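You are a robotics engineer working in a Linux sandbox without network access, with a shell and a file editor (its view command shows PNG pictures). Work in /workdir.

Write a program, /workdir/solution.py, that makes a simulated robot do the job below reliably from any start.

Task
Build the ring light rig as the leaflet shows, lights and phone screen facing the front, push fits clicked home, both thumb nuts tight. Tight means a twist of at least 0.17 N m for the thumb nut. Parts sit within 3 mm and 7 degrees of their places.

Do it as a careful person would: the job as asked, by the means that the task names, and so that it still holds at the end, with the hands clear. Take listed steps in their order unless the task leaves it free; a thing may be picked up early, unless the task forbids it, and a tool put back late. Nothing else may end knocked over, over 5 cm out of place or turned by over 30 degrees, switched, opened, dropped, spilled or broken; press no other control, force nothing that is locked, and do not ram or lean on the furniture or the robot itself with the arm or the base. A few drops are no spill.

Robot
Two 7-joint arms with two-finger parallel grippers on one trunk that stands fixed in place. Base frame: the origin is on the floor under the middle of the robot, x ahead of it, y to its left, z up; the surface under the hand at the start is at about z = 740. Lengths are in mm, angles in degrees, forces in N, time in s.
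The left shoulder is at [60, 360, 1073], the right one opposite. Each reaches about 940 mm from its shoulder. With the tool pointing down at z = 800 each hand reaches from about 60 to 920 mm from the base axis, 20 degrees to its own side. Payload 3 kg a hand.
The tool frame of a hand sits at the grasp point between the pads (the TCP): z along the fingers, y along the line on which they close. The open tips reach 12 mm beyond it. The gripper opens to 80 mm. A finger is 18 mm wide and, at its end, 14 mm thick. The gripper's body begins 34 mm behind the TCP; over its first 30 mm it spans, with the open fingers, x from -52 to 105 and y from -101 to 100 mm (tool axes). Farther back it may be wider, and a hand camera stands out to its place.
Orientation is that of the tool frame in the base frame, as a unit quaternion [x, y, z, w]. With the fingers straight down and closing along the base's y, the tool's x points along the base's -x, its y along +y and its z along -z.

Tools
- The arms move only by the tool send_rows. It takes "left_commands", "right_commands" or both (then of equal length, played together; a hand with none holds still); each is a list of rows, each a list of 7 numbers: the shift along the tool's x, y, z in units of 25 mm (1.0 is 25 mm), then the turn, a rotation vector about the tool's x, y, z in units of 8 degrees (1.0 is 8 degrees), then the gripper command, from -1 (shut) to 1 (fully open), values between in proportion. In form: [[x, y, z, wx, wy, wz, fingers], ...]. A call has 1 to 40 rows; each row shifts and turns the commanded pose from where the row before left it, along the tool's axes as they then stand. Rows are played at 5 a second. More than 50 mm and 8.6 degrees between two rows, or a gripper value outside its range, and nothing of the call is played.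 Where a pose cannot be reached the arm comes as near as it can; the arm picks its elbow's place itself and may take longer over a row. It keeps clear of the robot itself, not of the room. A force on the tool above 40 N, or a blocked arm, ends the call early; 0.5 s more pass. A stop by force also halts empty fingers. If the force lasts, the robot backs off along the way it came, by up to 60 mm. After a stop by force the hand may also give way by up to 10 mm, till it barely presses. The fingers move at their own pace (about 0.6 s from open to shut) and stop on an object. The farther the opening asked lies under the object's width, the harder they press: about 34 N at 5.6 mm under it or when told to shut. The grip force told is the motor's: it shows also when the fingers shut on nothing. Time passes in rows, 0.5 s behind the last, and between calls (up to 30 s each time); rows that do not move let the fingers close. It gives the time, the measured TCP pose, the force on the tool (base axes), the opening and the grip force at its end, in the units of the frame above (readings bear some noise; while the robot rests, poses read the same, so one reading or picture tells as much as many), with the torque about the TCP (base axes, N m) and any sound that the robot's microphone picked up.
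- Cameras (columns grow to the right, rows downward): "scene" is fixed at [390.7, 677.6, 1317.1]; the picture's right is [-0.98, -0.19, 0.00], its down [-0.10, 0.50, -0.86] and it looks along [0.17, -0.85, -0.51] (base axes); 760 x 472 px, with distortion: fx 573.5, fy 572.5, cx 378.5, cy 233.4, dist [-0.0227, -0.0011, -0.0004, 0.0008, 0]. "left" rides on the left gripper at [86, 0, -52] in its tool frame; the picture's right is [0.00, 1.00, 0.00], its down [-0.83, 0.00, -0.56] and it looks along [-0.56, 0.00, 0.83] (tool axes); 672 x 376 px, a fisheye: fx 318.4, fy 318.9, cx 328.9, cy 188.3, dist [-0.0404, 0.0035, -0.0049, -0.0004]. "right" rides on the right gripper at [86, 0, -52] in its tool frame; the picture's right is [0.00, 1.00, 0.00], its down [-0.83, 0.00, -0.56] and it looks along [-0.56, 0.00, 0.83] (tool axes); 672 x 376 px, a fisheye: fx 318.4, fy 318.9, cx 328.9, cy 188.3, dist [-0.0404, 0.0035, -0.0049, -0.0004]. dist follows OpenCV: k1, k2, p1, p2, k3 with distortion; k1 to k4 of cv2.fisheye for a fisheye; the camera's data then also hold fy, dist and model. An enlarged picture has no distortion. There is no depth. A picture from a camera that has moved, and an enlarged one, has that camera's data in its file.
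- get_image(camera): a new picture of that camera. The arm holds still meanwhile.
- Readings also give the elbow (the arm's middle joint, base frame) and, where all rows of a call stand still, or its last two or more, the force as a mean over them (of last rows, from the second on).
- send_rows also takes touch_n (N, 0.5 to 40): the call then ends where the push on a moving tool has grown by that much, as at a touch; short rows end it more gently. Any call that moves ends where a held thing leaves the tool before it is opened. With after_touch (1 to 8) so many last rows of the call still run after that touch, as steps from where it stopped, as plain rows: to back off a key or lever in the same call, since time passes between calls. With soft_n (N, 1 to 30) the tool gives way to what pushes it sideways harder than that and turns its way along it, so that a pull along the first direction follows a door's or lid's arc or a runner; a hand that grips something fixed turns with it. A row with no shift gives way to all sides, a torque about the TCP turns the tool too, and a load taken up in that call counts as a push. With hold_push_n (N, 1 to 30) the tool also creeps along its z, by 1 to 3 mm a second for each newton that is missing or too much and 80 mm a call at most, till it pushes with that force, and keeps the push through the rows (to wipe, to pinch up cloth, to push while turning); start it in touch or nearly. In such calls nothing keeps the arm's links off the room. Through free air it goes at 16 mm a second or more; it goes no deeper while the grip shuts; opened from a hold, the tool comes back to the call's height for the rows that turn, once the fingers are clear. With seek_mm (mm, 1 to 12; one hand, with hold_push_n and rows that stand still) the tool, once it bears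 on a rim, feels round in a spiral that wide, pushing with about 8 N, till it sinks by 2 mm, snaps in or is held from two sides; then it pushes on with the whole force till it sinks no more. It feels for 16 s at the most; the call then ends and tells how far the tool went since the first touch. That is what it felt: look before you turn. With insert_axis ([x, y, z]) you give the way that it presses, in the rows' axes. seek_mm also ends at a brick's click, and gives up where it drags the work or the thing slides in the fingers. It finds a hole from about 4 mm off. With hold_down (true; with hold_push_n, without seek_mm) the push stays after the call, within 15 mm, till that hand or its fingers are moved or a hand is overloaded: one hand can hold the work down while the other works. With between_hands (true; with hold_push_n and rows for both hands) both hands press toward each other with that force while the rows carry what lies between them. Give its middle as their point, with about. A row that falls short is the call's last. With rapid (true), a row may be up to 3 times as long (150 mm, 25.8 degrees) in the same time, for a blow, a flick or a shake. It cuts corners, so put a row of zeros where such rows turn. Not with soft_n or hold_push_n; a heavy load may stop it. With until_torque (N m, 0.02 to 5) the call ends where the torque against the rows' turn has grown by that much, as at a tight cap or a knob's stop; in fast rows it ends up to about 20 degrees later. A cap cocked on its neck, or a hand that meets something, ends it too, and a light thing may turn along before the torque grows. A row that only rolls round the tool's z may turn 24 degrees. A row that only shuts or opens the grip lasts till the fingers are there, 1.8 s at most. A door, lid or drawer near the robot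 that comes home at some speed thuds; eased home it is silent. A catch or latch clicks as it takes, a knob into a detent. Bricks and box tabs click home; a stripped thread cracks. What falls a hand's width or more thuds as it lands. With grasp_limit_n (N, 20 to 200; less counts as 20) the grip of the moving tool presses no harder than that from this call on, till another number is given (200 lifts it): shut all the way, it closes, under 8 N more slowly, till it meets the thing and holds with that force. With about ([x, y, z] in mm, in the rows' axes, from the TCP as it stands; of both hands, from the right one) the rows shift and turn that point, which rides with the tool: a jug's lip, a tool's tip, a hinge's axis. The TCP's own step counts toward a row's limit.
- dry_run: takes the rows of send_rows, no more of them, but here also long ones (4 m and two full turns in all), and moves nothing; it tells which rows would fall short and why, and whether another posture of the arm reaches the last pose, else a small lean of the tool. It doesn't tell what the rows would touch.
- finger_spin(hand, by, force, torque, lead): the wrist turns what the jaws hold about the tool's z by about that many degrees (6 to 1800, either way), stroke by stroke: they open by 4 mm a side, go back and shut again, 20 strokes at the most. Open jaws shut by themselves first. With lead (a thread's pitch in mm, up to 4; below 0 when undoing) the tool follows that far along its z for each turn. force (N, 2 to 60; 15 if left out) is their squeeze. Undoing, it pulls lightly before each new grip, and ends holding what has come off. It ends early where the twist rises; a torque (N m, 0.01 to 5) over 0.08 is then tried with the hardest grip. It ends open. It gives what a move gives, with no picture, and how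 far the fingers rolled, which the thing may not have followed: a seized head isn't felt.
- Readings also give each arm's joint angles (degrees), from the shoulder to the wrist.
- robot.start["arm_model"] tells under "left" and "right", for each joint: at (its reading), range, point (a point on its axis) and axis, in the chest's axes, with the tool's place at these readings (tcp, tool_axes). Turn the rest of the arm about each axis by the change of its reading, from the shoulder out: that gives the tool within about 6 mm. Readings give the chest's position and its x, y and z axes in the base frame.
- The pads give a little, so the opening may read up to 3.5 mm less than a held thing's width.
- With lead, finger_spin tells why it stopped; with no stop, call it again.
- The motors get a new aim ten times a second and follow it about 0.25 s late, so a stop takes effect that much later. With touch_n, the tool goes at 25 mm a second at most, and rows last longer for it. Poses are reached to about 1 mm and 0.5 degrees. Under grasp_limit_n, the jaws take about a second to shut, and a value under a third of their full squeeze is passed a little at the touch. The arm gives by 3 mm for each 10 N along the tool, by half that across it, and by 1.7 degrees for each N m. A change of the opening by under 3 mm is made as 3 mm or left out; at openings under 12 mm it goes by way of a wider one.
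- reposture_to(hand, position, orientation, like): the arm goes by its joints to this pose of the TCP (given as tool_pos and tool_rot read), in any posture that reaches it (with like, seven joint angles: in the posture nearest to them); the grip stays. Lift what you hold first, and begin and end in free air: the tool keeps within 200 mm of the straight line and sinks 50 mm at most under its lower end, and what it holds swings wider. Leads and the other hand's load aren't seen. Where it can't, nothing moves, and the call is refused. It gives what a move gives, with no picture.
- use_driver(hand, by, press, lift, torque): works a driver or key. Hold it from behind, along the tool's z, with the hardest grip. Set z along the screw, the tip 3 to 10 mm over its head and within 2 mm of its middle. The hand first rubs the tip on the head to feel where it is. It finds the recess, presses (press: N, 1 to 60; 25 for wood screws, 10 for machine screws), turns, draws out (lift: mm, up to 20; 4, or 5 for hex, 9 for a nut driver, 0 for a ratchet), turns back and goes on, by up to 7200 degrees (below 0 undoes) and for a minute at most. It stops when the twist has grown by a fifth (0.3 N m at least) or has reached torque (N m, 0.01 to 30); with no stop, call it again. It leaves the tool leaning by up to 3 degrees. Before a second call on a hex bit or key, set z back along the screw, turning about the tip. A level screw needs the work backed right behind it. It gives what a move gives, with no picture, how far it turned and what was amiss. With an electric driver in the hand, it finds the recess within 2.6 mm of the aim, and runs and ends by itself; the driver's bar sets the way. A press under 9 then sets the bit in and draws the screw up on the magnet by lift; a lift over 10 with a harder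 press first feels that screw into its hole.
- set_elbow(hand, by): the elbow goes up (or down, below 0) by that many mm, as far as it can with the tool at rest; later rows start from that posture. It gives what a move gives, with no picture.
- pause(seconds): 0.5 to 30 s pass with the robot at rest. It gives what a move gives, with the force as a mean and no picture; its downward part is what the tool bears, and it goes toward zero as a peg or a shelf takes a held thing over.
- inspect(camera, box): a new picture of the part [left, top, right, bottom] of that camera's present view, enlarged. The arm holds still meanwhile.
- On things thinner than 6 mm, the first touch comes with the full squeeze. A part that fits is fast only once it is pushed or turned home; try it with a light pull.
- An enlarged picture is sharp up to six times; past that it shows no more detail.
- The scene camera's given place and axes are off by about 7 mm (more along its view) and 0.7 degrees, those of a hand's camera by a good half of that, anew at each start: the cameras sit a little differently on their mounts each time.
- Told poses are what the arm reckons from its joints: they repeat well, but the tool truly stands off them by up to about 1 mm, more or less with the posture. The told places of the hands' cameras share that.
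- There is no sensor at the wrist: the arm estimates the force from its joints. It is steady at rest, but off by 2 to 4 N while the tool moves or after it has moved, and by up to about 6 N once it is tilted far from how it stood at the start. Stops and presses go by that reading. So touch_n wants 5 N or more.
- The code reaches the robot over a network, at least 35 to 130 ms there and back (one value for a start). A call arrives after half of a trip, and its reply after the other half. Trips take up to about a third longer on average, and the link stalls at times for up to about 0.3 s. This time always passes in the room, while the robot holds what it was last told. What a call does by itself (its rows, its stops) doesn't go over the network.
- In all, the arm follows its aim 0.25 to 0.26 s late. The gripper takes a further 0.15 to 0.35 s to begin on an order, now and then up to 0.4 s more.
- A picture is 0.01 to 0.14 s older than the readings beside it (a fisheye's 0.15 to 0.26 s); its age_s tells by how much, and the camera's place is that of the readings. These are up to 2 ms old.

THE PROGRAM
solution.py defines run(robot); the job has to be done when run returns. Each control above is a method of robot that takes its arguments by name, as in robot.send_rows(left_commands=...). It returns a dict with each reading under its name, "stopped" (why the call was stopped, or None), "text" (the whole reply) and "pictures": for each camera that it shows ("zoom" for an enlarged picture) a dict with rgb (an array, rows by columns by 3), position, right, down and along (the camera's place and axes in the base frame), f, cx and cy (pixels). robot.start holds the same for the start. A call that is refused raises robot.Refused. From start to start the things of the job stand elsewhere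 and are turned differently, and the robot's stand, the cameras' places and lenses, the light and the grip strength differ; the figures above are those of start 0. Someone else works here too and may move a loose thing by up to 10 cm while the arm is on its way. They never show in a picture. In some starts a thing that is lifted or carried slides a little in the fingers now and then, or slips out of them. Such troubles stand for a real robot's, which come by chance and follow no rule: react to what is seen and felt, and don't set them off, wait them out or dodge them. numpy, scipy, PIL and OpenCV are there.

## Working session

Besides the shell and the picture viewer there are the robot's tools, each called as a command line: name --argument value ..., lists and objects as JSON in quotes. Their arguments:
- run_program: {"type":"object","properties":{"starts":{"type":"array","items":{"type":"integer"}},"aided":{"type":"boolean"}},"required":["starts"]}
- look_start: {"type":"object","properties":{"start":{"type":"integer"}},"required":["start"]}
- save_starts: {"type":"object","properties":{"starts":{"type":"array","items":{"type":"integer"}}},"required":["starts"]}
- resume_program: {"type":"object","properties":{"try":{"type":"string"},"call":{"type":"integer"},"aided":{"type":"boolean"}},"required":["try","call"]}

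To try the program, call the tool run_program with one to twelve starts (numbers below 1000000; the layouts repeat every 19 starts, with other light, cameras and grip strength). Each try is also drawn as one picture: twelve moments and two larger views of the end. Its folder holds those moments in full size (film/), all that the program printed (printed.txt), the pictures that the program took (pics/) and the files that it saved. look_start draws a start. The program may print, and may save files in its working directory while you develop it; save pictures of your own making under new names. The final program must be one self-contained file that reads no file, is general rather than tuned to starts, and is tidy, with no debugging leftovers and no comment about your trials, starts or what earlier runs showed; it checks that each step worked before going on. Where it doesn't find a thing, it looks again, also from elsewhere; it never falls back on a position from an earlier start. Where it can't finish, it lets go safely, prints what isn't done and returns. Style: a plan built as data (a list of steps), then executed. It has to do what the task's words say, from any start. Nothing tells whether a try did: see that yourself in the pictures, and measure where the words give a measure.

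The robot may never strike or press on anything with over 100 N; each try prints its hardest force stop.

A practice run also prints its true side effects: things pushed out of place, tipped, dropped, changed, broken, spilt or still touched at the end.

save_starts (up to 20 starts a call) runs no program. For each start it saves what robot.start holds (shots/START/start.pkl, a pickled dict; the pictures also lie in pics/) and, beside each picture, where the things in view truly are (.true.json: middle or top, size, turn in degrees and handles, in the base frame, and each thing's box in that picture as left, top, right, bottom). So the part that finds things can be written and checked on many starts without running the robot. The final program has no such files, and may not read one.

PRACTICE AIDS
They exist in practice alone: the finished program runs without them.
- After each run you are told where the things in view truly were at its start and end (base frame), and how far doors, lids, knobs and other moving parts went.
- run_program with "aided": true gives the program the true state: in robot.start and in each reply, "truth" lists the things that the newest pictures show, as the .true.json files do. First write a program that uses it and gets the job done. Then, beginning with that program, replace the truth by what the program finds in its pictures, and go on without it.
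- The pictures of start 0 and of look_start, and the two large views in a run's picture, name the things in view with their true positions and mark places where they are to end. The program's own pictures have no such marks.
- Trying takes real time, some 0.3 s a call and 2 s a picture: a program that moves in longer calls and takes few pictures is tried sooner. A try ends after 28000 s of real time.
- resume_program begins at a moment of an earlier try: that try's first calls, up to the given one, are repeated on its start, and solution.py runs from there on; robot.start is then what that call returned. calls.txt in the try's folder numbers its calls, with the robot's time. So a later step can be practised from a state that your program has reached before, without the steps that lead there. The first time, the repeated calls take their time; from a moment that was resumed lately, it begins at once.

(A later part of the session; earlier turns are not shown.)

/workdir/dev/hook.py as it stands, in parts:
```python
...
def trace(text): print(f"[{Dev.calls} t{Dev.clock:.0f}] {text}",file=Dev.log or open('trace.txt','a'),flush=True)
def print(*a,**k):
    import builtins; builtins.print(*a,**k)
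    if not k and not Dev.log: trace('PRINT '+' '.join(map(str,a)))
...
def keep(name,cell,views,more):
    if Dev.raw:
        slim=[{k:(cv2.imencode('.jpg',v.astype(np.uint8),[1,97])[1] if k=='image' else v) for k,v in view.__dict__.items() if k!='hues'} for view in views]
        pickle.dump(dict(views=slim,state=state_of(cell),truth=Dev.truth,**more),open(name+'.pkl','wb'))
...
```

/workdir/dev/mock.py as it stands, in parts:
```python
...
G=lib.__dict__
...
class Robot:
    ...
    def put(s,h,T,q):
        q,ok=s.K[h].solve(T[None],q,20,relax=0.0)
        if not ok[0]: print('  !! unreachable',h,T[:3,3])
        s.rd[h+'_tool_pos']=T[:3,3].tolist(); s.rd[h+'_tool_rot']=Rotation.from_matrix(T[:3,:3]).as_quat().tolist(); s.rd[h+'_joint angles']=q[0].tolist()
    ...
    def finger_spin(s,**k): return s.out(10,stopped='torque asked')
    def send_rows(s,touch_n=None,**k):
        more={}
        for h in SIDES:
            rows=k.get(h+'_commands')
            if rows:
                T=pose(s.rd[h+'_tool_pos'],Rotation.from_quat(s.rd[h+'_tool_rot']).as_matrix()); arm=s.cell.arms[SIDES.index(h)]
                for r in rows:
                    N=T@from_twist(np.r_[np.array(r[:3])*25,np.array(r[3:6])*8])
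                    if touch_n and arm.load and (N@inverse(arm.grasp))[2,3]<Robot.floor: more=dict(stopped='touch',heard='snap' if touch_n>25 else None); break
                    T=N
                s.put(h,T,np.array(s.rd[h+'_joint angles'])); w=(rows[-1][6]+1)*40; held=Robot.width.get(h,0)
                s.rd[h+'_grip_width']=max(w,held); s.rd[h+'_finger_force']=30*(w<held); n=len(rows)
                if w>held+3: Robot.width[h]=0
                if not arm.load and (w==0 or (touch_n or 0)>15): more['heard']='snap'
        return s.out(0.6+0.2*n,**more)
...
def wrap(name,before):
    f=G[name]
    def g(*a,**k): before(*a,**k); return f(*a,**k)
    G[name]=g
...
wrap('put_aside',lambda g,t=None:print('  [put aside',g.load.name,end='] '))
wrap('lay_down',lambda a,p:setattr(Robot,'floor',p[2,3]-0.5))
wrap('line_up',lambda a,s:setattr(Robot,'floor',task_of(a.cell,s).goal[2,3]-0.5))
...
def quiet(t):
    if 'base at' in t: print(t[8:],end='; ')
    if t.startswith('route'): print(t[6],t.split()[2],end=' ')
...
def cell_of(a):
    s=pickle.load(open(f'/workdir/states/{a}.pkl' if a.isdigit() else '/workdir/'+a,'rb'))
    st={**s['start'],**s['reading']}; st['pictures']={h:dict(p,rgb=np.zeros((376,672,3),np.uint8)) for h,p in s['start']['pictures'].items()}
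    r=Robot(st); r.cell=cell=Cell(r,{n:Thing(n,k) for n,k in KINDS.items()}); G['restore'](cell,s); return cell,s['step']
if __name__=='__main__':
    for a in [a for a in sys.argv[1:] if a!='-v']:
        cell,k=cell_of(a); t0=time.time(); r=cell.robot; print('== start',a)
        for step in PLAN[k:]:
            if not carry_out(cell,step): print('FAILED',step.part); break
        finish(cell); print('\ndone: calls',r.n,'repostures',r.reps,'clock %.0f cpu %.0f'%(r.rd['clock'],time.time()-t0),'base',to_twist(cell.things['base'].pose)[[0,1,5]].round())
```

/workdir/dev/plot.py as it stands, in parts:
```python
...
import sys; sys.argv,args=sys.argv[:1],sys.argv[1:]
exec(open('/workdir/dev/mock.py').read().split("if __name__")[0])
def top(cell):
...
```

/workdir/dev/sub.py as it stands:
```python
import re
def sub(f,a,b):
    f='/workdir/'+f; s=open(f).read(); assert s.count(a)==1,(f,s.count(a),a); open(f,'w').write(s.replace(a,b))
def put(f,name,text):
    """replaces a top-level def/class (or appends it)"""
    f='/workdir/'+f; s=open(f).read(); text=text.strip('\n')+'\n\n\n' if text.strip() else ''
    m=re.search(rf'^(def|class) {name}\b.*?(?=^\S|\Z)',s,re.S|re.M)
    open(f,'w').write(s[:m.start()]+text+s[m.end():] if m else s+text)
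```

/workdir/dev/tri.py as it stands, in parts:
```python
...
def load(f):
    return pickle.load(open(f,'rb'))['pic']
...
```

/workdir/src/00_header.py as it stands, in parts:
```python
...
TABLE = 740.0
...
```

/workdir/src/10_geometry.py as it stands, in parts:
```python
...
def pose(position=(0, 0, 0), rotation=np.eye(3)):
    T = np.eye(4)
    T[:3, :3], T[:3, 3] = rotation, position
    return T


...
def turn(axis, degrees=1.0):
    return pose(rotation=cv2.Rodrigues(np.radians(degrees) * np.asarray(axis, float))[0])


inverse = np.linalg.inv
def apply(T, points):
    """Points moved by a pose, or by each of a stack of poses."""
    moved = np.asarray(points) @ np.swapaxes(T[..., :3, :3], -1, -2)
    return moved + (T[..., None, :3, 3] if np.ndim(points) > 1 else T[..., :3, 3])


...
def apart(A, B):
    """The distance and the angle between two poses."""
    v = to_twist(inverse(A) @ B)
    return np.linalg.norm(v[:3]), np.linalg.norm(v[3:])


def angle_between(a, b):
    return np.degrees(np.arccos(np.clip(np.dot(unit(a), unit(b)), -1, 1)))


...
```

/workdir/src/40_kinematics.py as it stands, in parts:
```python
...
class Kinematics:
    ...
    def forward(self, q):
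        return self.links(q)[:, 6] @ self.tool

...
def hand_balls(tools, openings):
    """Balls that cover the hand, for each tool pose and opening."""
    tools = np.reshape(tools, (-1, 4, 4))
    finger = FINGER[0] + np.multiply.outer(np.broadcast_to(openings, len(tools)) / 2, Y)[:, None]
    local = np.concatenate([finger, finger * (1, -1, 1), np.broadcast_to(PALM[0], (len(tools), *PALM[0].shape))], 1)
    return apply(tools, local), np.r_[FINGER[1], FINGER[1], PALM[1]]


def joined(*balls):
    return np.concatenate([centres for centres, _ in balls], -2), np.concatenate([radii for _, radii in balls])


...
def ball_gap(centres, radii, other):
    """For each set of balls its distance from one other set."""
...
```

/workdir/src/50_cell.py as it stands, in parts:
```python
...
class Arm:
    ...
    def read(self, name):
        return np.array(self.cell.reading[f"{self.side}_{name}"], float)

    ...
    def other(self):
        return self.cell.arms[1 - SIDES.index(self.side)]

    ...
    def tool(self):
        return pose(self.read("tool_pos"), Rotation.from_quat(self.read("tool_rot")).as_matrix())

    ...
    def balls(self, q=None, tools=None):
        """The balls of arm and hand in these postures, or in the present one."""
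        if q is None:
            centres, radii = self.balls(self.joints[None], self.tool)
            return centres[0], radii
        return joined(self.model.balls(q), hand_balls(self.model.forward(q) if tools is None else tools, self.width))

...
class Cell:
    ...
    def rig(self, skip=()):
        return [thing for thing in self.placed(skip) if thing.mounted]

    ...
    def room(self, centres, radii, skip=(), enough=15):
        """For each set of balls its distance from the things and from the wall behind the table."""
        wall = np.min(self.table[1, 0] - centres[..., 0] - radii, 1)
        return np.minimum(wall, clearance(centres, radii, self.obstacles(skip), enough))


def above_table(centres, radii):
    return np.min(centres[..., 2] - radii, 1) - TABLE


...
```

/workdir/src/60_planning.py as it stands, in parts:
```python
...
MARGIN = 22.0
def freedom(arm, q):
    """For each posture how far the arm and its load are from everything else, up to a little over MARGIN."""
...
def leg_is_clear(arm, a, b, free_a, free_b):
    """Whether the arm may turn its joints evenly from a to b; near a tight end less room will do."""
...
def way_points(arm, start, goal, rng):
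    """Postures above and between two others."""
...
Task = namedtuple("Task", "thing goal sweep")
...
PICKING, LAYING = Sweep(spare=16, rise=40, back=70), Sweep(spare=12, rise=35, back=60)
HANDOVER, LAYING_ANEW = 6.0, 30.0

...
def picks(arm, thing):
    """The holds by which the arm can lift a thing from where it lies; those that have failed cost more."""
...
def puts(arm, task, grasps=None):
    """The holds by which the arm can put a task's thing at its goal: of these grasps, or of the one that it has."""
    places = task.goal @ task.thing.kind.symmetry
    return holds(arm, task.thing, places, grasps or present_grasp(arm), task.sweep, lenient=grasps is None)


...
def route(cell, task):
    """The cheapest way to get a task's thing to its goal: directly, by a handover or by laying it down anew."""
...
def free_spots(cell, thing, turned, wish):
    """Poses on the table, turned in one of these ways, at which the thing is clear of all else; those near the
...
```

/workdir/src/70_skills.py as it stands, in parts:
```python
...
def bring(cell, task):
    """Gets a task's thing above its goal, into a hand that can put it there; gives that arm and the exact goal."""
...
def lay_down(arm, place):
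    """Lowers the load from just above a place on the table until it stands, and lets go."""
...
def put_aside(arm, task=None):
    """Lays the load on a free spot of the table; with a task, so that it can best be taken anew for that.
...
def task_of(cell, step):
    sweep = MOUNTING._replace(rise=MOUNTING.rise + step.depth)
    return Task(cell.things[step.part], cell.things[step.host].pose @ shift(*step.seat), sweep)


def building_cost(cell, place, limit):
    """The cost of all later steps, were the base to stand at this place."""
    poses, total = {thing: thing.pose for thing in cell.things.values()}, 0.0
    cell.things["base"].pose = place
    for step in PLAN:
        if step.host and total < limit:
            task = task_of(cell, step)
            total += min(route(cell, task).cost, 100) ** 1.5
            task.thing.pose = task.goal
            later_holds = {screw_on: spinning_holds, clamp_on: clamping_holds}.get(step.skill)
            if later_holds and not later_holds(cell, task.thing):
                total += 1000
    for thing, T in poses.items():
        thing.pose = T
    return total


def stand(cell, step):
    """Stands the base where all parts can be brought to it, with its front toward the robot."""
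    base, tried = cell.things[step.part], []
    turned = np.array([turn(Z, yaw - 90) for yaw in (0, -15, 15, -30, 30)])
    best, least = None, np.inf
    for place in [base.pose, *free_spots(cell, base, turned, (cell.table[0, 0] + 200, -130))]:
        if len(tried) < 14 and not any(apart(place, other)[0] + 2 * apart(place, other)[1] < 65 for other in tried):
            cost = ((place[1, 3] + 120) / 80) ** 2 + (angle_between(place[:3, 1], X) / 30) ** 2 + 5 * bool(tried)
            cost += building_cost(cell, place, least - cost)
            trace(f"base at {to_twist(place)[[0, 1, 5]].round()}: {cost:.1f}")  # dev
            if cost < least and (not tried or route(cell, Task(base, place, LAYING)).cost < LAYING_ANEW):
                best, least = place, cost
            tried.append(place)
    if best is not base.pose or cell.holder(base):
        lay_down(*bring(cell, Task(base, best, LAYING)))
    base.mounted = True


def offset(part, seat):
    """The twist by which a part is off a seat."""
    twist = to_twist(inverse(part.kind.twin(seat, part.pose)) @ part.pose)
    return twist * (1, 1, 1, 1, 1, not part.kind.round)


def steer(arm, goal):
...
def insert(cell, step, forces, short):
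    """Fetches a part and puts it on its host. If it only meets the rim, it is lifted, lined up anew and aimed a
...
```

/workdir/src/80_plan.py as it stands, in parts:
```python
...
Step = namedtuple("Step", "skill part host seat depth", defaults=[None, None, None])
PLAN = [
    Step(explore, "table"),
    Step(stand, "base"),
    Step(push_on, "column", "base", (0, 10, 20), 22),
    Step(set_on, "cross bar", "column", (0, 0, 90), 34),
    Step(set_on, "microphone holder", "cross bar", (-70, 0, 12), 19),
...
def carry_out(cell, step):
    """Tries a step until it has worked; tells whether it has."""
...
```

```bash
cd /workdir && cat > /tmp/ed.py <<'E'
from sub import *
put('src/70_skills.py','building_cost','''
def foreseen_cost(cell, step):
    """The cost of a step once all earlier parts are on the rig. It is infinite only if the part's place is out of reach."""
    poses = {thing: thing.pose for thing in cell.things.values()}
    for earlier in PLAN[:PLAN.index(step)]:
        if earlier.host:
            cell.things[earlier.part].pose = task_of(cell, earlier).goal
    task = task_of(cell, step)
    cost = min(route(cell, task).cost, LAYING_ANEW)
    task.thing.pose = task.goal
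    later_holds = {screw_on: spinning_holds, clamp_on: clamping_holds}.get(step.skill)
    if cost == LAYING_ANEW and not any(len(puts(arm, task, task.thing.kind.grasps).cost) for arm in cell.arms):
        cost = np.inf
    elif later_holds and not later_holds(cell, task.thing):
        cost = np.inf
    for thing, T in poses.items():
        thing.pose = T
    return cost


def building_cost(cell, limit):
    """The cost of all mounting steps, as far as it stays below the limit. An awkward part can be moved beforehand."""
    total = 0.0
    for step in PLAN:
        if step.host and total < limit:
            cost = foreseen_cost(cell, step)
            movable = AWKWARD < cost < np.inf and any(len(picks(arm, cell.things[step.part]).cost) for arm in cell.arms)
            total += min(cost, AWKWARD if movable else 100) ** 1.5
    return total


def rearrange(cell, thing, yaws, wish, cost_at):
    """Moves a thing to the cheapest of some free spots near the wished one, unless it is better where it lies."""
    here, tried = thing.pose, []
    flat = pose((0, 0, here[2, 3] - TABLE), here[:3, :3])
    best, least = here, np.inf
    for spot in [here, *free_spots(cell, thing, np.array([turn(Z, yaw) @ flat for yaw in yaws]), wish)]:
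        if len(tried) < 14 and not any(apart(spot, other)[0] + 2 * apart(spot, other)[1] < 65 for other in tried):
            thing.pose = spot
            cost = cost_at(least) + 3 * bool(tried)
            thing.pose = here
            trace(f"{thing.name[:4]} at {spot[:2, 3].round()} {np.degrees(np.arctan2(spot[1, 0], spot[0, 0])):.0f}: {cost:.1f}")  # dev
            if cost < least and (not tried or route(cell, Task(thing, spot, LAYING)).cost < AWKWARD):
                best, least = spot, cost
            tried.append(spot)
    if best is not here:
        lay_down(*bring(cell, Task(thing, best, LAYING)))


def empty_hands(cell):
    for arm in cell.arms:
        if arm.load:
            put_aside(arm)
''')
put('src/70_skills.py','stand','''
def stand(cell, step):
    """Stands the base where all parts can be brought to it, with its front toward the robot."""
    def cost_at(limit):
        cost = np.sum(((base.pose[:2, 3] - wish) / (150, 80)) ** 2) + (angle_between(base.pose[:3, 1], X) / 30) ** 2
        return cost + building_cost(cell, limit - cost)

    empty_hands(cell)
    base, wish = cell.things[step.part], (cell.table[0, 0] + 220, -120)
    facing = np.degrees(np.arctan2(base.pose[0, 0], base.pose[1, 0])) + 180
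    rearrange(cell, base, facing + np.array([0, -15, 15, -30, 30]), wish, cost_at)
    base.mounted = True


def make_room(cell, step):
    """Moves the parts that would be hard to get at once the rig stands."""
    empty_hands(cell)
    middle = cell.things["base"].pose[1, 3]
    for later in PLAN:
        if later.host and foreseen_cost(cell, later) > AWKWARD:
            part = cell.things[later.part]
            wish = cell.table[0, 0] + 160, middle + np.copysign(290, part.pose[1, 3] - middle)
            rearrange(cell, part, range(0, 360, 45), wish, lambda limit: foreseen_cost(cell, later))
''')
sub('src/60_planning.py','HANDOVER, LAYING_ANEW = 6.0, 30.0','HANDOVER, AWKWARD, LAYING_ANEW = 6.0, 7.5, 30.0')
sub('src/80_plan.py','''    Step(stand, "base"),
''','''    Step(stand, "base"),
    Step(make_room, "loose parts"),
''')
E
PYTHONPATH=dev python3 /tmp/ed.py; python3 - <<'E'
import re
s=open('/workdir/dev/mock.py').read()
s=s.replace("    if 'base at' in t: print(t[8:],end='; ')","    if ' at [' in t and '-b' in sys.argv: print(t,end='; ')")
s=s.replace("if a!='-v']","if a[0]!='-']")
s=s.replace("wrap('lay_down',lambda a,p:setattr(Robot,'floor',p[2,3]-0.5))","wrap('lay_down',lambda a,p:(setattr(Robot,'floor',p[2,3]-0.5),print(f'<{a.load.name[:6]} to {p[0,3]:.0f},{p[1,3]:.0f}>',end=' ')))")
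s=s.replace("def send_rows(s,touch_n=None,**k):","def send_rows(s,touch_n=None,seek_mm=None,**k):")
s=s.replace("print('== start',a)","print('==',a,end=' ')").replace("print('\\ndone: calls'","print('| calls'")
open('/workdir/dev/mock.py','w').write(s)
E
export OMP_NUM_THREADS=1 OPENBLAS_NUM_THREADS=1; (timeout 560 python3 -u dev/mock.py 5 6 -b > /tmp/m1.txt 2>&1 &  timeout 560 python3 -u dev/mock.py 10 9 -b > /tmp/m2.txt 2>&1; wait); cat /tmp/m1.txt /tmp/m2.txt | tr -s ' ' | cut -c1-1300 | head -20
```

```text
== 5 base at [ 627. -161.] -96: 78.3; base at [ 645. -140.] -75: 81.4; base at [ 660. -140.] -120: 63.6; base at [ 690. -140.] -90: 67.8; base at [ 690. -155.] -60: 81.1; base at [ 600. -170.] -60: 65.1; base at [ 585. -140.] -120: 68.9; base at [ 690. -185.] -105: 65.1; base at [ 720. -185.] -75: 67.8; base at [705. -95.] -105: 57.1; base at [ 720. -110.] -75: 66.5; base at [ 510. -440.] -90: 68.8; base at [555. 265.] -90: 71.0; base at [855. 175.] -90: 1024.2; l 0.2 <base to 705,-95> micr at [839. -17.] -13: 30.0; micr at [570. 190.] -13: 5.4; micr at [570. 190.] 32: 5.8; micr at [570. 190.] 77: 5.6; micr at [570. 190.] -58: 5.3; micr at [555. 205.] -103: 5.3; micr at [555. 205.] 122: 5.7; micr at [570. 235.] -148: 5.3; micr at [570. 235.] 167: 5.4; micr at [540. 250.] -58: 5.3; micr at [540. 250.] -13: 5.4; micr at [510. 220.] 77: 5.5; micr at [510. 220.] 32: 6.0; micr at [615. 235.] 122: 5.6; l 3.6 <microp to 555,205> l 0.2 l 1.0 l 0.8 r 0.0 l 1.0 r 1.0 l 2.3 l 3.1 r 4.5 r 5.6 r 0.8 | calls 266 repostures 87 clock 655 cpu 262 base [ 705. -95. -105.]
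== 6 base at [ 511. -158.] 79: 1049.3; base at [ 530. -130.] -90: 53.5; base at [ 515. -130.] -60: 44.9; base at [ 515. -130.] -120: 51.7; base at [ 485. -160.] -75: 52.9; base at [ 560. -160.] -75: 60.7; base at [ 515. -175.] -105: 50.1; base at [ 485. -100.] -105: 52.1; base at [ 575. -175.] -120: 32.6; base at [ 590. -190.] -90: 44.4; base at [ 440. -160.] -60: 50.7; base at [ 635. -190.] -105: 35.8; base at [ 455. -190.] -90: 37.4; base at [ 605. -160.] -60: 45.4; l 0.0 <base to 575,-175> l 0.2 l 1.1 r 0.8 r 0.0 l 1.0 l 1.0 r 2.3 r 2.3 r 4.3 ring light: the right arm finds no clear way
ring light: the right arm finds no clear way
ring light: the right arm finds no clear way
ring light: the right arm finds no clear way
ring light: the right arm finds no clear way
FAILED ring light
 [put aside ring light] the right arm finds no clear way
| calls 201 repostures 71 clock 526 cpu 148 base [ 575. -175. -120.]
== 10 base at [ 677. -278.] -90: 55.0; base at [ 695. -200.] -120: 48.7; base at [ 710. -215.] -90: 56.5; base at [ 740. -185.] -60: 55.4; base at [ 680. -230.] -60: 53.0; base at [ 710. -260.] -105: 65.0; base at [ 725. -170.] -105: 51.5; base at [ 770. -215.] -120: 54.8; base at [680. 70.] -105: 53.8; base at [950. 40.] -75: 1010.6; base at [695. 130.] -90: 61.1; base at [965. 55.] -105: 1011.8; base at [950. 100.] -90: 1013.9; base at [965. 85.] -60: 1014.3; r 0.0 <base to 695,-200> phon at [ 598. -444.] 100: 30.0; phon at [ 620. -485.] -170: 10.6; phon at [ 620. -485.] 10: 10.6; phon at [ 590. -470.] 145: 7.7; phon at [ 635. -485.] -80: 6.8; phon at [ 590. -470.] 55: 7.1; phon at [ 635. -455.] -125: 8.1; phon at [ 590. -515.] 100: 7.9; phon at [ 650. -530.] -125: 6.8; phon at [ 635. -440.] -35: 6.9; phon at [ 560. -455.] -170: 7.2; phon at [ 620. -410.] -80: 7.6;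 phon at [ 605. -410.] 10: 10.6; phon at [ 605. -545.] 145: 7.4; r 2.1 <phone to 650,-530> r 0.0 l 1.7 r 1.2 r 0.0 r 1.0 r 1.0 r 3.4 l 1.4 r 4.4 r 3.8 r 0.8 | calls 274 repostures 95 clock 674 cpu 107 base [ 695. -200. -120.]
== 9 base at [ 721. -196.] 142: 1051.5; base at [ 675. -180.] -75: 79.1; base at [ 690. -195.] -105: 64.4; base at [ 720. -165.] -120: 56.6; base at [ 720. -165.] -60: 61.8; base at [ 735. -180.] -90: 60.6; base at [ 750. -135.] -105: 61.5; base at [ 675. -225.] -60: 59.7; base at [750. -90.] -120: 1028.9; base at [ 765. -135.] -75: 62.3; base at [ 660. -225.] -90: 71.1; base at [780. -60.] -105: 1028.9; base at [ 765. -210.] -105: 56.8; base at [780. -15.] -90: 60.1; r 0.0 <base to 720,-165> cros at [843. 149.] 127: 14.4; cros at [630. 150.] 82: 4.7; cros at [630. 150.] -98: 4.5; cros at [645. 60.] -143: 3.9; cros at [660. 210.] 82: 4.7; cros at [675. 90.] 37: 3.9; cros at [690. 180.] 37: 4.1; cros at [690. 180.] -143: 4.1; cros at [690. 195.] -53: 4.7; cros at [690. 195.] 127: 4.7; cros at [690. 195.] -98: 4.4; cros at [705. 105.] 172: 3.9; cros at [705. 105.] -143: 3.9; cros at [705. 120.] -8: 4.1; l 1.1 <cross to 705,105> r 0.0 r 0.9 r 1.2 r 0.0 r 1.0 r 1.0 l 2.7 l 1.4 r 4.3 r 5.4 r 0.6 phone: the right arm finds no clear way
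r 0.6 phone: the right arm finds no clear way
r 0.6 phone: the right arm finds no clear way
r 0.6 phone: the right arm finds no clear way
r 0.6 phone: the right arm finds no clear way
FAILED phone
| calls 242 repostures 74 clock 595 cpu 234 base [ 720. -165. -120.]
```

```bash
cd /workdir && python3 - <<'E'
s=open('/workdir/dev/mock.py').read()
s=s.replace("            if not carry_out(cell,step)","            if a.isdigit(): pickle.dump(dict(G['state_of'](cell),step=PLAN.index(step),start=cell.first),open(f'/workdir/mstates/{a}_{PLAN.index(step)}.pkl','wb'))\n            if not carry_out(cell,step)")
s=s.replace("G['restore'](cell,s); return","G['restore'](cell,s); cell.first=s['start']; return")
open('/workdir/dev/mock.py','w').write(s)
E
mkdir -p mstates; export OMP_NUM_THREADS=1 OPENBLAS_NUM_THREADS=1; (timeout 560 python3 -u dev/mock.py 6 > /tmp/m1.txt 2>&1 &  timeout 560 python3 -u dev/mock.py 9 > /tmp/m2.txt 2>&1; wait); cat > /tmp/t.py <<'E'
import sys; args=sys.argv[1:]; sys.argv=sys.argv[:1]
sys.path.insert(0,'/workdir/dev')
from mock import *
cell,k=cell_of(args[0])
fw=G['find_way']
def find_way(arm,goal,rng):
    w=fw(arm,goal,rng)
    if w is None:
        q=np.array([arm.joints,goal]); print('\nNOWAY',arm.side,'load',arm.load and arm.load.name,'free',freedom(arm,q),'q',q.round(),'tool',arm.model.forward(q)[:,:3,3].round(),'z',arm.model.forward(q)[:,:3,2].round(1),'other',arm.other.tool[:3,3].round())
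        tools=arm.model.forward(q); hand=hand_balls(tools,arm.width); links=arm.model.balls(q)
        print(' hand room',cell.room(*hand,[arm.load],30),above_table(*hand),'links',cell.room(*links,[arm.load],30),above_table(*links),'other',ball_gap(*joined(hand,links),arm.other.balls()))
        if arm.load:
            p=apply(tools@inverse(arm.grasp),arm.load.kind.outer_points); print(' load',cell.room(p,np.zeros(p.shape[1]),[arm.load],30),p[...,0].mean(1)-cell.table[0,0])
    return w
G['find_way']=find_way
try: PLAN[k].skill(cell,PLAN[k])
except Trouble as t: print(t)
E
python3 /tmp/t.py mstates/6_11.pkl | tail -7; python3 /tmp/t.py mstates/9_13.pkl | tail -6
```

```text
NOWAY right load ring light free [22.42 27.  ] q [[ -15.   34.    1.  114.   -2.   31. -103.]
 [  31.   -1.    6.  139. -108.   75.   51.]] tool [[ 648. -500.  795.]
 [ 581. -178. 1086.]] z [[ 0.  -0.  -1. ]
 [ 0.9 -0.5  0. ]] other [ 380.  468. 1120.]
 hand room [30. 30.] [ 43.  241.7] links [30. 30.] [47.9 47.9] other [60. 60.]
 load [22.42 30.  ] [270.46 278.81]
the right arm finds no clear way
NOWAY right load None free [25.33 27.  ] q [[  54.   54.  -13.   88.  -71.   92. -130.]
 [  -8.   31.    6.   95.   -4.   55. -184.]] tool [[ 654.  -92.  883.]
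 [ 740. -391.  942.]] z [[ 0.5 -0.9 -0. ]
 [ 0.  -0.  -1. ]] other [ 380.  468. 1120.]
 hand room [25.33 30.  ] [ 39. 190.] links [30. 30.] [48.1 48.1] other [60. 60.]
the right arm finds no clear way
```

```bash
cd /workdir && cat > /tmp/t.py <<'E'
import sys; args=sys.argv[1:]; sys.argv=sys.argv[:1]
sys.path.insert(0,'/workdir/dev')
from mock import *
cell,k=cell_of(args[0])
fw=G['find_way']
def find_way(arm,goal,rng):
    t0=time.time(); w=fw(arm,goal,rng)
    if w is None:
        t1=time.time()
        q=np.vstack([arm.joints,goal,way_points(arm,arm.joints,goal,rng)]); free=freedom(arm,q); keep=free>=MARGIN; keep[:2]=True; q,free=q[keep],free[keep]
        a=[j for j in range(2,len(q)) if leg_is_clear(arm,q[0],q[j],free[0],free[j])]; b=[j for j in range(2,len(q)) if leg_is_clear(arm,q[j],q[1],free[j],free[1])]
        print('\nnodes',len(q),'from start',len(a),'to goal',len(b),'both',len(set(a)&set(b)),'pairs',sum(leg_is_clear(arm,q[i],q[j],free[i],free[j]) for i in a[:8] for j in b[:8]),'t %.1f'%(t1-t0))
        raise SystemExit
    return w
G['find_way']=find_way
PLAN[k].skill(cell,PLAN[k])
E
python3 /tmp/t.py mstates/6_11.pkl | tail -1; python3 /tmp/t.py mstates/9_13.pkl | tail -1
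```

```text
nodes 54 from start 13 to goal 40 both 8 pairs 58 t 0.0
nodes 62 from start 12 to goal 27 both 0 pairs 0 t 0.5
```

```bash
cd /workdir && wc -l src/*.py && cat src/60_planning.py
```

```text
    31 src/00_header.py
   219 src/10_geometry.py
   178 src/20_parts.py
   174 src/30_views.py
   218 src/35_finding.py
   160 src/40_kinematics.py
   199 src/50_cell.py
   315 src/60_planning.py
   215 src/65_looking.py
   478 src/70_skills.py
    73 src/80_plan.py
  2260 total
# ---------------------------------------------------------------------------------------------
# Planning ways through the air
# ---------------------------------------------------------------------------------------------

MARGIN = 22.0


def freedom(arm, q):
    """For each posture how far the arm and its load are from everything else, up to a little over MARGIN."""
    cell, tools = arm.cell, arm.model.forward(q)
    hand, least = hand_balls(tools, arm.width), np.inf
    if arm.load:
        points = apply(tools @ inverse(arm.grasp), arm.load.kind.outer_points)
        hand = joined(hand, (points, np.zeros(points.shape[1])))
        least = points[..., 0].mean(1) - cell.table[0, 0]
    balls = joined(arm.model.balls(q), hand)
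    return np.minimum(least, np.min([cell.room(*balls, [arm.load], MARGIN + 5), above_table(*balls), before_robot(*hand),
                                     ball_gap(*balls, arm.other.balls()) - 10], 0))


def leg_is_clear(arm, a, b, free_a, free_b):
    """Whether the arm may turn its joints evenly from a to b; near a tight end less room will do."""
    rough = arm.balls(np.linspace(a, b, 9))[0]
    length = np.linalg.norm(np.diff(rough, axis=0), axis=2).max(1).sum()
    share = np.linspace(0, 1, 3 + int(length / 18))[1:-1]
    needed = np.minimum(MARGIN - 4, np.minimum(free_a + 0.1 * share * length, free_b + 0.1 * (1 - share) * length) - 4)
    return all(np.all(freedom(arm, a + np.outer(share[k::4], b - a)) >= needed[k::4]) for k in range(min(4, len(share))))


def way_points(arm, start, goal, rng):
    """Postures above and between two others."""
    share = np.r_[np.zeros(16), np.ones(16), rng.random(60)]
    lift = np.r_[np.tile([25, 50, 80, 120, 160, 200, 250, 300], 4), rng.uniform(20, 320, 60)]
    inward = np.r_[np.tile(np.repeat([0, 0.25], 8), 2), rng.uniform(0, 0.4, 60)]
    seeds = start + np.outer(share, goal - start)
    tools = arm.model.forward(seeds)
    tools[:, :2, 3] += inward[:, None] * ((400, arm.model.shoulder[1]) - tools[:, :2, 3])
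    tools[32:, :2, 3] += rng.normal(0, 50, (60, 2))
    tools[:, 2, 3] = np.minimum(tools[:, 2, 3] + lift, 1280)
    return arm.model.solve(tools, seeds, 14, relax=0.0)[0]


def find_way(arm, goal, rng):
    """The postures by which the arm gets to the goal soonest, keeping a load low; or None."""
    q = np.vstack([arm.joints, goal, way_points(arm, arm.joints, goal, rng)])
    free = freedom(arm, q)
    if free[1] < 2:
        return None
    keep = (free >= MARGIN) | (np.arange(len(q)) < 2)
    q, free = q[keep], free[keep]
    height = arm.model.forward(q)[:, 2, 3] - TABLE
    cost = (1 + cdist(q, q) / 60) * (1 + np.maximum.outer(height, height) / (150 if arm.load else 1500))
    clear = set()
    for _ in range(120):
        total, before = dijkstra(cost, indices=0, return_predecessors=True)
        if np.isinf(total[1]):
            return None
        way = [1]
        while way[0]:
            way.insert(0, before[way[0]])
        for a, b in zip(way, way[1:]):
            if (a, b) not in clear and not leg_is_clear(arm, q[a], q[b], free[a], free[b]):
                cost[a, b] = cost[b, a] = np.inf
                break
            clear.add((a, b))
        else:
            return q[way]
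    return None


def stages(arm, a, b):
    """The postures up to b that keep each of the robot's own moves close to a straight line."""
    path = arm.model.forward(np.linspace(a, b, 9))[:, :3, 3]
    bulge = np.linalg.norm(path - np.linspace(path[0], path[-1], 9), axis=1).max()
    if bulge < 100 and path[:, 2].min() > path[[0, -1], 2].min() - 25 and np.abs(b - a).max() < 150:
        return [b]
    return stages(arm, a, (a + b) / 2) + stages(arm, (a + b) / 2, b)


def reach_for(arm, goal, q, tries=2):
    """Takes the tool to the goal, in a posture like q, if a way there is clear of everything; tells whether."""
    q, rng = arm.model.solve(goal[None], q, 12, relax=0.0)[0][0], np.random.default_rng(0)
    if max(apart(arm.tool, goal)) < 1.5 and np.abs(q - arm.joints).max() < 25:
        return True
    for _ in range(tries):
        way = find_way(arm, q, rng)
        if way is not None:
            for via in [stage for a, b in zip(way, way[1:]) for stage in stages(arm, a, b)][:-1]:
                arm.reposture(arm.model.forward(via)[0], via)
            arm.reposture(goal, q)
            return True
    return False


def travel(arm, goal, q):
    """Takes the tool to the goal, in a posture like q; the other hand makes room if it has to."""
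    if not reach_for(arm, goal, q, tries=1):
        if not arm.other.load:
            park(arm.other)
        if not reach_for(arm, goal, q, tries=4):
            raise Trouble(f"the {arm.side} arm finds no clear way")


def park(arm):
    """Takes an empty hand up and out to its own side; tells whether it got there."""
    goal = pose((380, 1.3 * arm.model.shoulder[1], 1120), axes(-Z, Y))
    return reach_for(arm, goal, arm.model.postures([goal])[0][0], tries=4)


# ---------------------------------------------------------------------------------------------
# Choosing grasps
# ---------------------------------------------------------------------------------------------

Holds = namedtuple("Holds", "number grasp width place q cost")
Sweep = namedtuple("Sweep", "spare rise back rolls", defaults=[(0,)])
Task = namedtuple("Task", "thing goal sweep")
Route = namedtuple("Route", "cost arm hold")
Vantages = namedtuple("Vantages", "tool camera q cost")
Exchange = namedtuple("Exchange", "cost at grasp width giver_q taker_q")
PICKING, LAYING = Sweep(spare=16, rise=40, back=70), Sweep(spare=12, rise=35, back=60)
HANDOVER, AWKWARD, LAYING_ANEW = 6.0, 7.5, 30.0


def sweep_poses(tools, sweep):
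    """Where a sweep takes the tool: rolled, drawn back, and risen."""
    return ([tools @ turn(Z, roll) for roll in sweep.rolls] + [tools @ shift(z=-sweep.back * k / 3) for k in (1, 2, 3)]
            + [shift(z=sweep.rise * k / 2) @ tools for k in (1, 2)])


def holds(arm, thing, places, grasps, sweep, lenient=False):
    """The ways in which the arm can hold a thing at one of these places. The fingers must be able to open by
    sweep.spare there, and the hand to rise, to draw back and to roll as far as the sweep says."""
    cell, (place, number) = arm.cell, np.indices((len(places), len(grasps.poses))).reshape(2, -1)
    gap, most_strain = (0.0, 14) if lenient else (2.0, 8)
    tools = places[place] @ grasps.poses[number]
    tilt, slant = np.degrees(np.arccos(np.clip(-tools[:, 2, 2], -1, 1))), np.abs(tools[:, 2, 1])
    cost = grasps.costs[number] + (tilt / 55) ** 2 + 8 * slant * (1 - slant)
    found = Holds(number, grasps.poses[number], grasps.widths[number], places[place], tools, cost)
    reach = np.linalg.norm(tools[:, :3, 3] - 207 * tools[:, :3, 2] - arm.model.shoulder, axis=1)
    found = pick_out(found, (tilt < 110) & (reach < 800))
    least = np.full(len(found.cost), 12.0)
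    for k in range(len(sweep.rolls) + 5):
        centres, radii = hand_balls(sweep_poses(found.place @ found.grasp, sweep)[k], np.minimum(found.width + sweep.spare, 80))
        radii = radii + 4 * (radii > 11)
        keep = (above_table(centres, radii) > 0.85 * gap) & (before_robot(centres, radii) > 0)
        least[keep] = np.minimum(least[keep], cell.room(centres[keep], radii, [thing], 12))
        found, least = pick_out(found, keep & (least > gap)), least[keep & (least > gap)]
    q, strain = arm.model.postures(found.place @ found.grasp)
    found = pick_out(found._replace(q=q, cost=found.cost + strain + 2 * (1 - least / 12) ** 2), strain < most_strain)
    for k in {0, len(sweep.rolls) - 1, -3, -1}:
        q, reached = arm.model.solve(sweep_poses(found.place @ found.grasp, sweep)[k], found.q, 10, relax=0.0)
        balls = arm.model.balls(q)
        free = np.minimum(cell.room(*balls, [thing]), above_table(*balls))
        found = pick_out(found, reached & (free > 8 + 2 * gap) & (arm.model.strain(q) < most_strain + 1))
    return pick_out(found, np.argsort(found.cost))


def best_per_grasp(found):
    """The cheapest hold of each grasp, in the order of their costs."""
    return pick_out(found, np.sort(np.unique(found.number, return_index=True)[1]))


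def picks(arm, thing):
    """The holds by which the arm can lift a thing from where it lies; those that have failed cost more."""
    grasps, twins = thing.kind.grasps, thing.pose @ thing.kind.symmetry
    flat = np.abs((twins[:, None] @ grasps.poses)[..., 2, 1]) < 0.2
    found = holds(arm, thing, twins[flat.any(1)], pick_out(grasps, flat.any(0)), PICKING)
    tools, cost = found.place @ found.grasp, found.cost.copy()
    cost[np.abs(tools[:, 2, 1]) > 0.2] = np.inf
    cost += [3 * alike(tool, thing.bad_grasps, 15) for tool in tools]
    found = found._replace(number=np.flatnonzero(flat.any(0))[found.number], cost=cost)
    return best_per_grasp(pick_out(found, np.argsort(cost)[:np.isfinite(cost).sum()]))


def puts(arm, task, grasps=None):
    """The holds by which the arm can put a task's thing at its goal: of these grasps, or of the one that it has."""
    places = task.goal @ task.thing.kind.symmetry
    return holds(arm, task.thing, places, grasps or present_grasp(arm), task.sweep, lenient=grasps is None)


def present_grasp(arm):
    return Grasps(arm.grasp[None], np.array([arm.held_width]), np.zeros(1))


def exchange(giver, thing, grasp, width, wanted):
    """How a giver with this grasp can hand a thing over so that the taker has one of the wanted holds; or None."""
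    taker, cell, rng = giver.other, giver.cell, np.random.default_rng(0)
    seconds = (thing.kind.symmetry[:, None] @ wanted.grasp).reshape(-1, 4, 4)
    widths, cost = np.tile(wanted.width, len(thing.kind.symmetry)), np.tile(wanted.cost, len(thing.kind.symmetry))
    given = joined(*[(centres[0], radii) for back in (0, 20, 40, 60)
                     for centres, radii in [hand_balls(grasp @ shift(z=-back), min(width + 10, 80))]])
    for back in (0, 20, 45):
        gap = ball_gap(*hand_balls(seconds @ shift(z=-back), np.minimum(widths + 14, 80)), given)
        seconds, widths, cost = seconds[gap > 3], widths[gap > 3], (cost + np.clip(1 - gap / 15, 0, 1))[gap > 3]
    if not len(cost):
        return None
    cost = cost + seconds[:, :3, 2] @ grasp[:3, 2]
    pair = rng.choice(np.argsort(cost)[:40], 6000)
    at = np.tile(np.eye(4), (len(pair), 1, 1))
    at[:, :3, :3] = Rotation.random(len(pair), rng).as_matrix()
    at[:, :3, 3] = rng.uniform((cell.table[0, 0] + 70, -220, 860), (cell.table[0, 0] + 260, 220, 1100), (len(pair), 3))
    at = at @ shift(*-grasp[:3, 3])
    tools, toward = {giver: at @ grasp, taker: at @ seconds[pair]}, -np.sign(giver.model.shoulder[1])
    keep = np.all([(T[:, 2, 2] < 0.1) & (T[:, 0, 2] > -0.5) for T in tools.values()], 0)
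    keep = np.flatnonzero(keep & (toward * (tools[giver][:, 1, 2] - tools[taker][:, 1, 2]) > 0.5))[:400]
    at, pair, total, q = at[keep], pair[keep], cost[pair[keep]] + at[keep, 2, 3] / 150 - 6, {}
    points = apply(at, thing.kind.outer_points)
    free = np.minimum(cell.room(points, np.zeros(points.shape[1]), [thing], 40), above_table(points, 0))
    for arm in tools:
        tools[arm] = tools[arm][keep]
        q[arm], strain = arm.model.postures(tools[arm])
        back, reached = arm.model.solve(tools[arm] @ shift(z=-70), q[arm], 10, relax=0.0)
        for balls in arm.balls(q[arm]), arm.balls(back):
            free = np.min([free, cell.room(*balls, [thing], 40), above_table(*balls)], 0)
        total = np.where(reached, total + strain, np.inf)
    for k in np.argsort(np.where(free > 30, total, np.inf))[:30]:
        arms = [arm.model.balls(q[arm][k]) for arm in (giver, taker)]
        wholes = [(centres[0], radii) for arm in (taker, giver) for centres, radii in [arm.balls(q[arm][k][None])]]
        if free[k] > 30 and total[k] < 30 and min(ball_gap(*links, whole)[0] for links, whole in zip(arms, wholes)) > 40:
            return Exchange(total[k], at[k], seconds[pair[k]], widths[pair[k]], q[giver][k], q[taker][k])
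    return None


def route(cell, task):
    """The cheapest way to get a task's thing to its goal: directly, by a handover or by laying it down anew."""
    best, options = Route(np.inf, None, None), {arm: picks(arm, task.thing) for arm in cell.arms}
    for arm, found in options.items():
        if len(found.cost) and found.cost[0] + LAYING_ANEW < best.cost:
            best = Route(found.cost[0] + LAYING_ANEW, arm, pick_out(found, 0))
    for arm, found in options.items():
        for first in range(0, len(found.cost), 24):
            some = pick_out(found, slice(first, first + 24))
            if some.cost[0] > best.cost - 0.3:
                break
            ends = puts(arm, task, Grasps(some.grasp, some.width, some.cost))
            if len(ends.cost) and ends.cost[0] < best.cost:
                best = Route(ends.cost[0], arm, pick_out(some, ends.number[0]))
    for arm, found in options.items():
        if best.cost > HANDOVER + 3 and len(found.cost) and task.thing.kind.light:
            wanted, tried = best_per_grasp(puts(arm.other, task, task.thing.kind.grasps)), []
            for hold in (pick_out(found, k) for k in range(len(found.cost) * bool(len(wanted.cost)))):
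                if len(tried) < 10 and hold.cost + wanted.cost[0] + HANDOVER < best.cost and not alike(hold.grasp, tried, 25):
                    tried.append(hold.grasp)
                    meeting = exchange(arm, task.thing, hold.grasp, hold.width, wanted)
                    if meeting and hold.cost + meeting.cost + HANDOVER < best.cost:
                        best = Route(hold.cost + meeting.cost + HANDOVER, arm, hold)
    return best


def alike(T, others, within):
    """Whether one of the other poses is within so many mm and degrees of this one."""
    return any(max(apart(T, other)) < within for other in others)


def free_spots(cell, thing, turned, wish):
    """Poses on the table, turned in one of these ways, at which the thing is clear of all else; those near the
    wished position and with room about them come first."""
    spots = np.mgrid[tuple(slice(low, high, 15) for low, high in cell.table.T)].reshape(2, -1).T
    spots = np.array([shift(x, y, TABLE) for x, y in spots[np.argsort(np.linalg.norm(spots - wish, axis=1))[:2000]]])
    poses = (spots[:, None] @ turned).reshape(-1, 4, 4)
    points = thing.kind.outer_points[::2]
    poses = poses[inside(cell.table, apply(poses, points), 15).all(1)]
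    room = np.concatenate([cell.room(apply(part, points), np.zeros(len(points)), [thing], 40)
                           for part in np.array_split(poses, 1 + len(poses) // 1000)])
    cost = np.linalg.norm(poses[:, :2, 3] - wish, axis=1) / 100 + 3 * (1 - room / 40) ** 2
    return poses[room > 12][np.argsort(cost[room > 12])]


def vantages(eye, focus, elevations, distances, ahead=()):
    """The poses from which a free hand's camera faces the focus, its present one among them if it does. They keep
    clear of the other arm, also when that goes on to the tool poses ahead."""
    cell, worker = eye.cell, eye.other
    centres, radii = worker.balls(worker.model.solve(np.array([worker.tool, *ahead]), worker.joints, 10, relax=0.0)[0])
    busy = centres.reshape(-1, 3), np.tile(radii, len(centres))
    tools = [eye.tool] * bool(angle_between(apply(inverse(eye.tool @ CAMERA), focus), Z) < 18)
    for azimuth, elevation, far in itertools.product(range(0, 360, 20), elevations, distances):
        outward = (turn(Z, azimuth) @ turn(Y, -elevation))[:3, 0]
        camera = pose(focus + far * outward, axes(-outward, Z))
        tools += [camera @ turn(Z, roll) @ inverse(CAMERA) for roll in (0, 50, -50, 100, -100, 180)]
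    tools = np.array(tools)
    hand = hand_balls(tools, eye.width)
    tools = tools[np.min([cell.room(*hand, enough=40), above_table(*hand), before_robot(*hand), ball_gap(*hand, busy) - 20], 0) > 30]
    q, strain = eye.model.postures(tools)
    links = eye.model.balls(q)
    free = np.min([cell.room(*links, enough=40), above_table(*links), ball_gap(*links, busy) - 20], 0)
    found = Vantages(tools, (tools @ CAMERA)[:, :3, 3], q, strain + np.linalg.norm(q - eye.joints, axis=1) / 150)
    return pick_out(found, (free > 30) & np.isfinite(strain))


def take_up(eye, found, cost):
    """Takes a camera to the cheapest of some vantages that it can get to."""
    cost = found.cost + cost
    for _ in range(min(6, len(cost))):
        best = np.argmin(cost)
        if reach_for(eye, found.tool[best], found.q[best]):
            return
        cost = cost + 5 * (np.linalg.norm(found.q - found.q[best], axis=1) < 70)
    raise Trouble(f"the {eye.side} camera finds no place to look from")


def watch(eye, focus, subjects, ahead=()):
    """Takes a free hand's camera to where it sees these things near the focus, from another side than the other
    hand's camera does."""
    found, busy = vantages(eye, focus, (12, 28, 48), (220, 320, 450), ahead), eye.other.balls()
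    first, shapes = unit((eye.other.tool @ CAMERA)[:3, 3] - focus), eye.cell.shapes()
    cost = np.linalg.norm(found.camera - focus, axis=1) / 200 + 1 / (1.01 - (unit(found.camera - focus) @ first) ** 2)
    cameras, which = np.unique(found.camera.round(), axis=0, return_inverse=True)
    for thing in subjects:
        points = apply(thing.pose, thing.kind.hull.skin + thing.kind.hull.skin_normal)
        points = points[np.argsort(np.linalg.norm(points - focus, axis=1))[:300]]
        seen = np.array([in_sight(points[::max(1, len(points) // 40)], camera, busy, shapes).mean() for camera in cameras])
        cost -= 1.5 * np.log(0.01 + seen[which])
    take_up(eye, found, cost)
```

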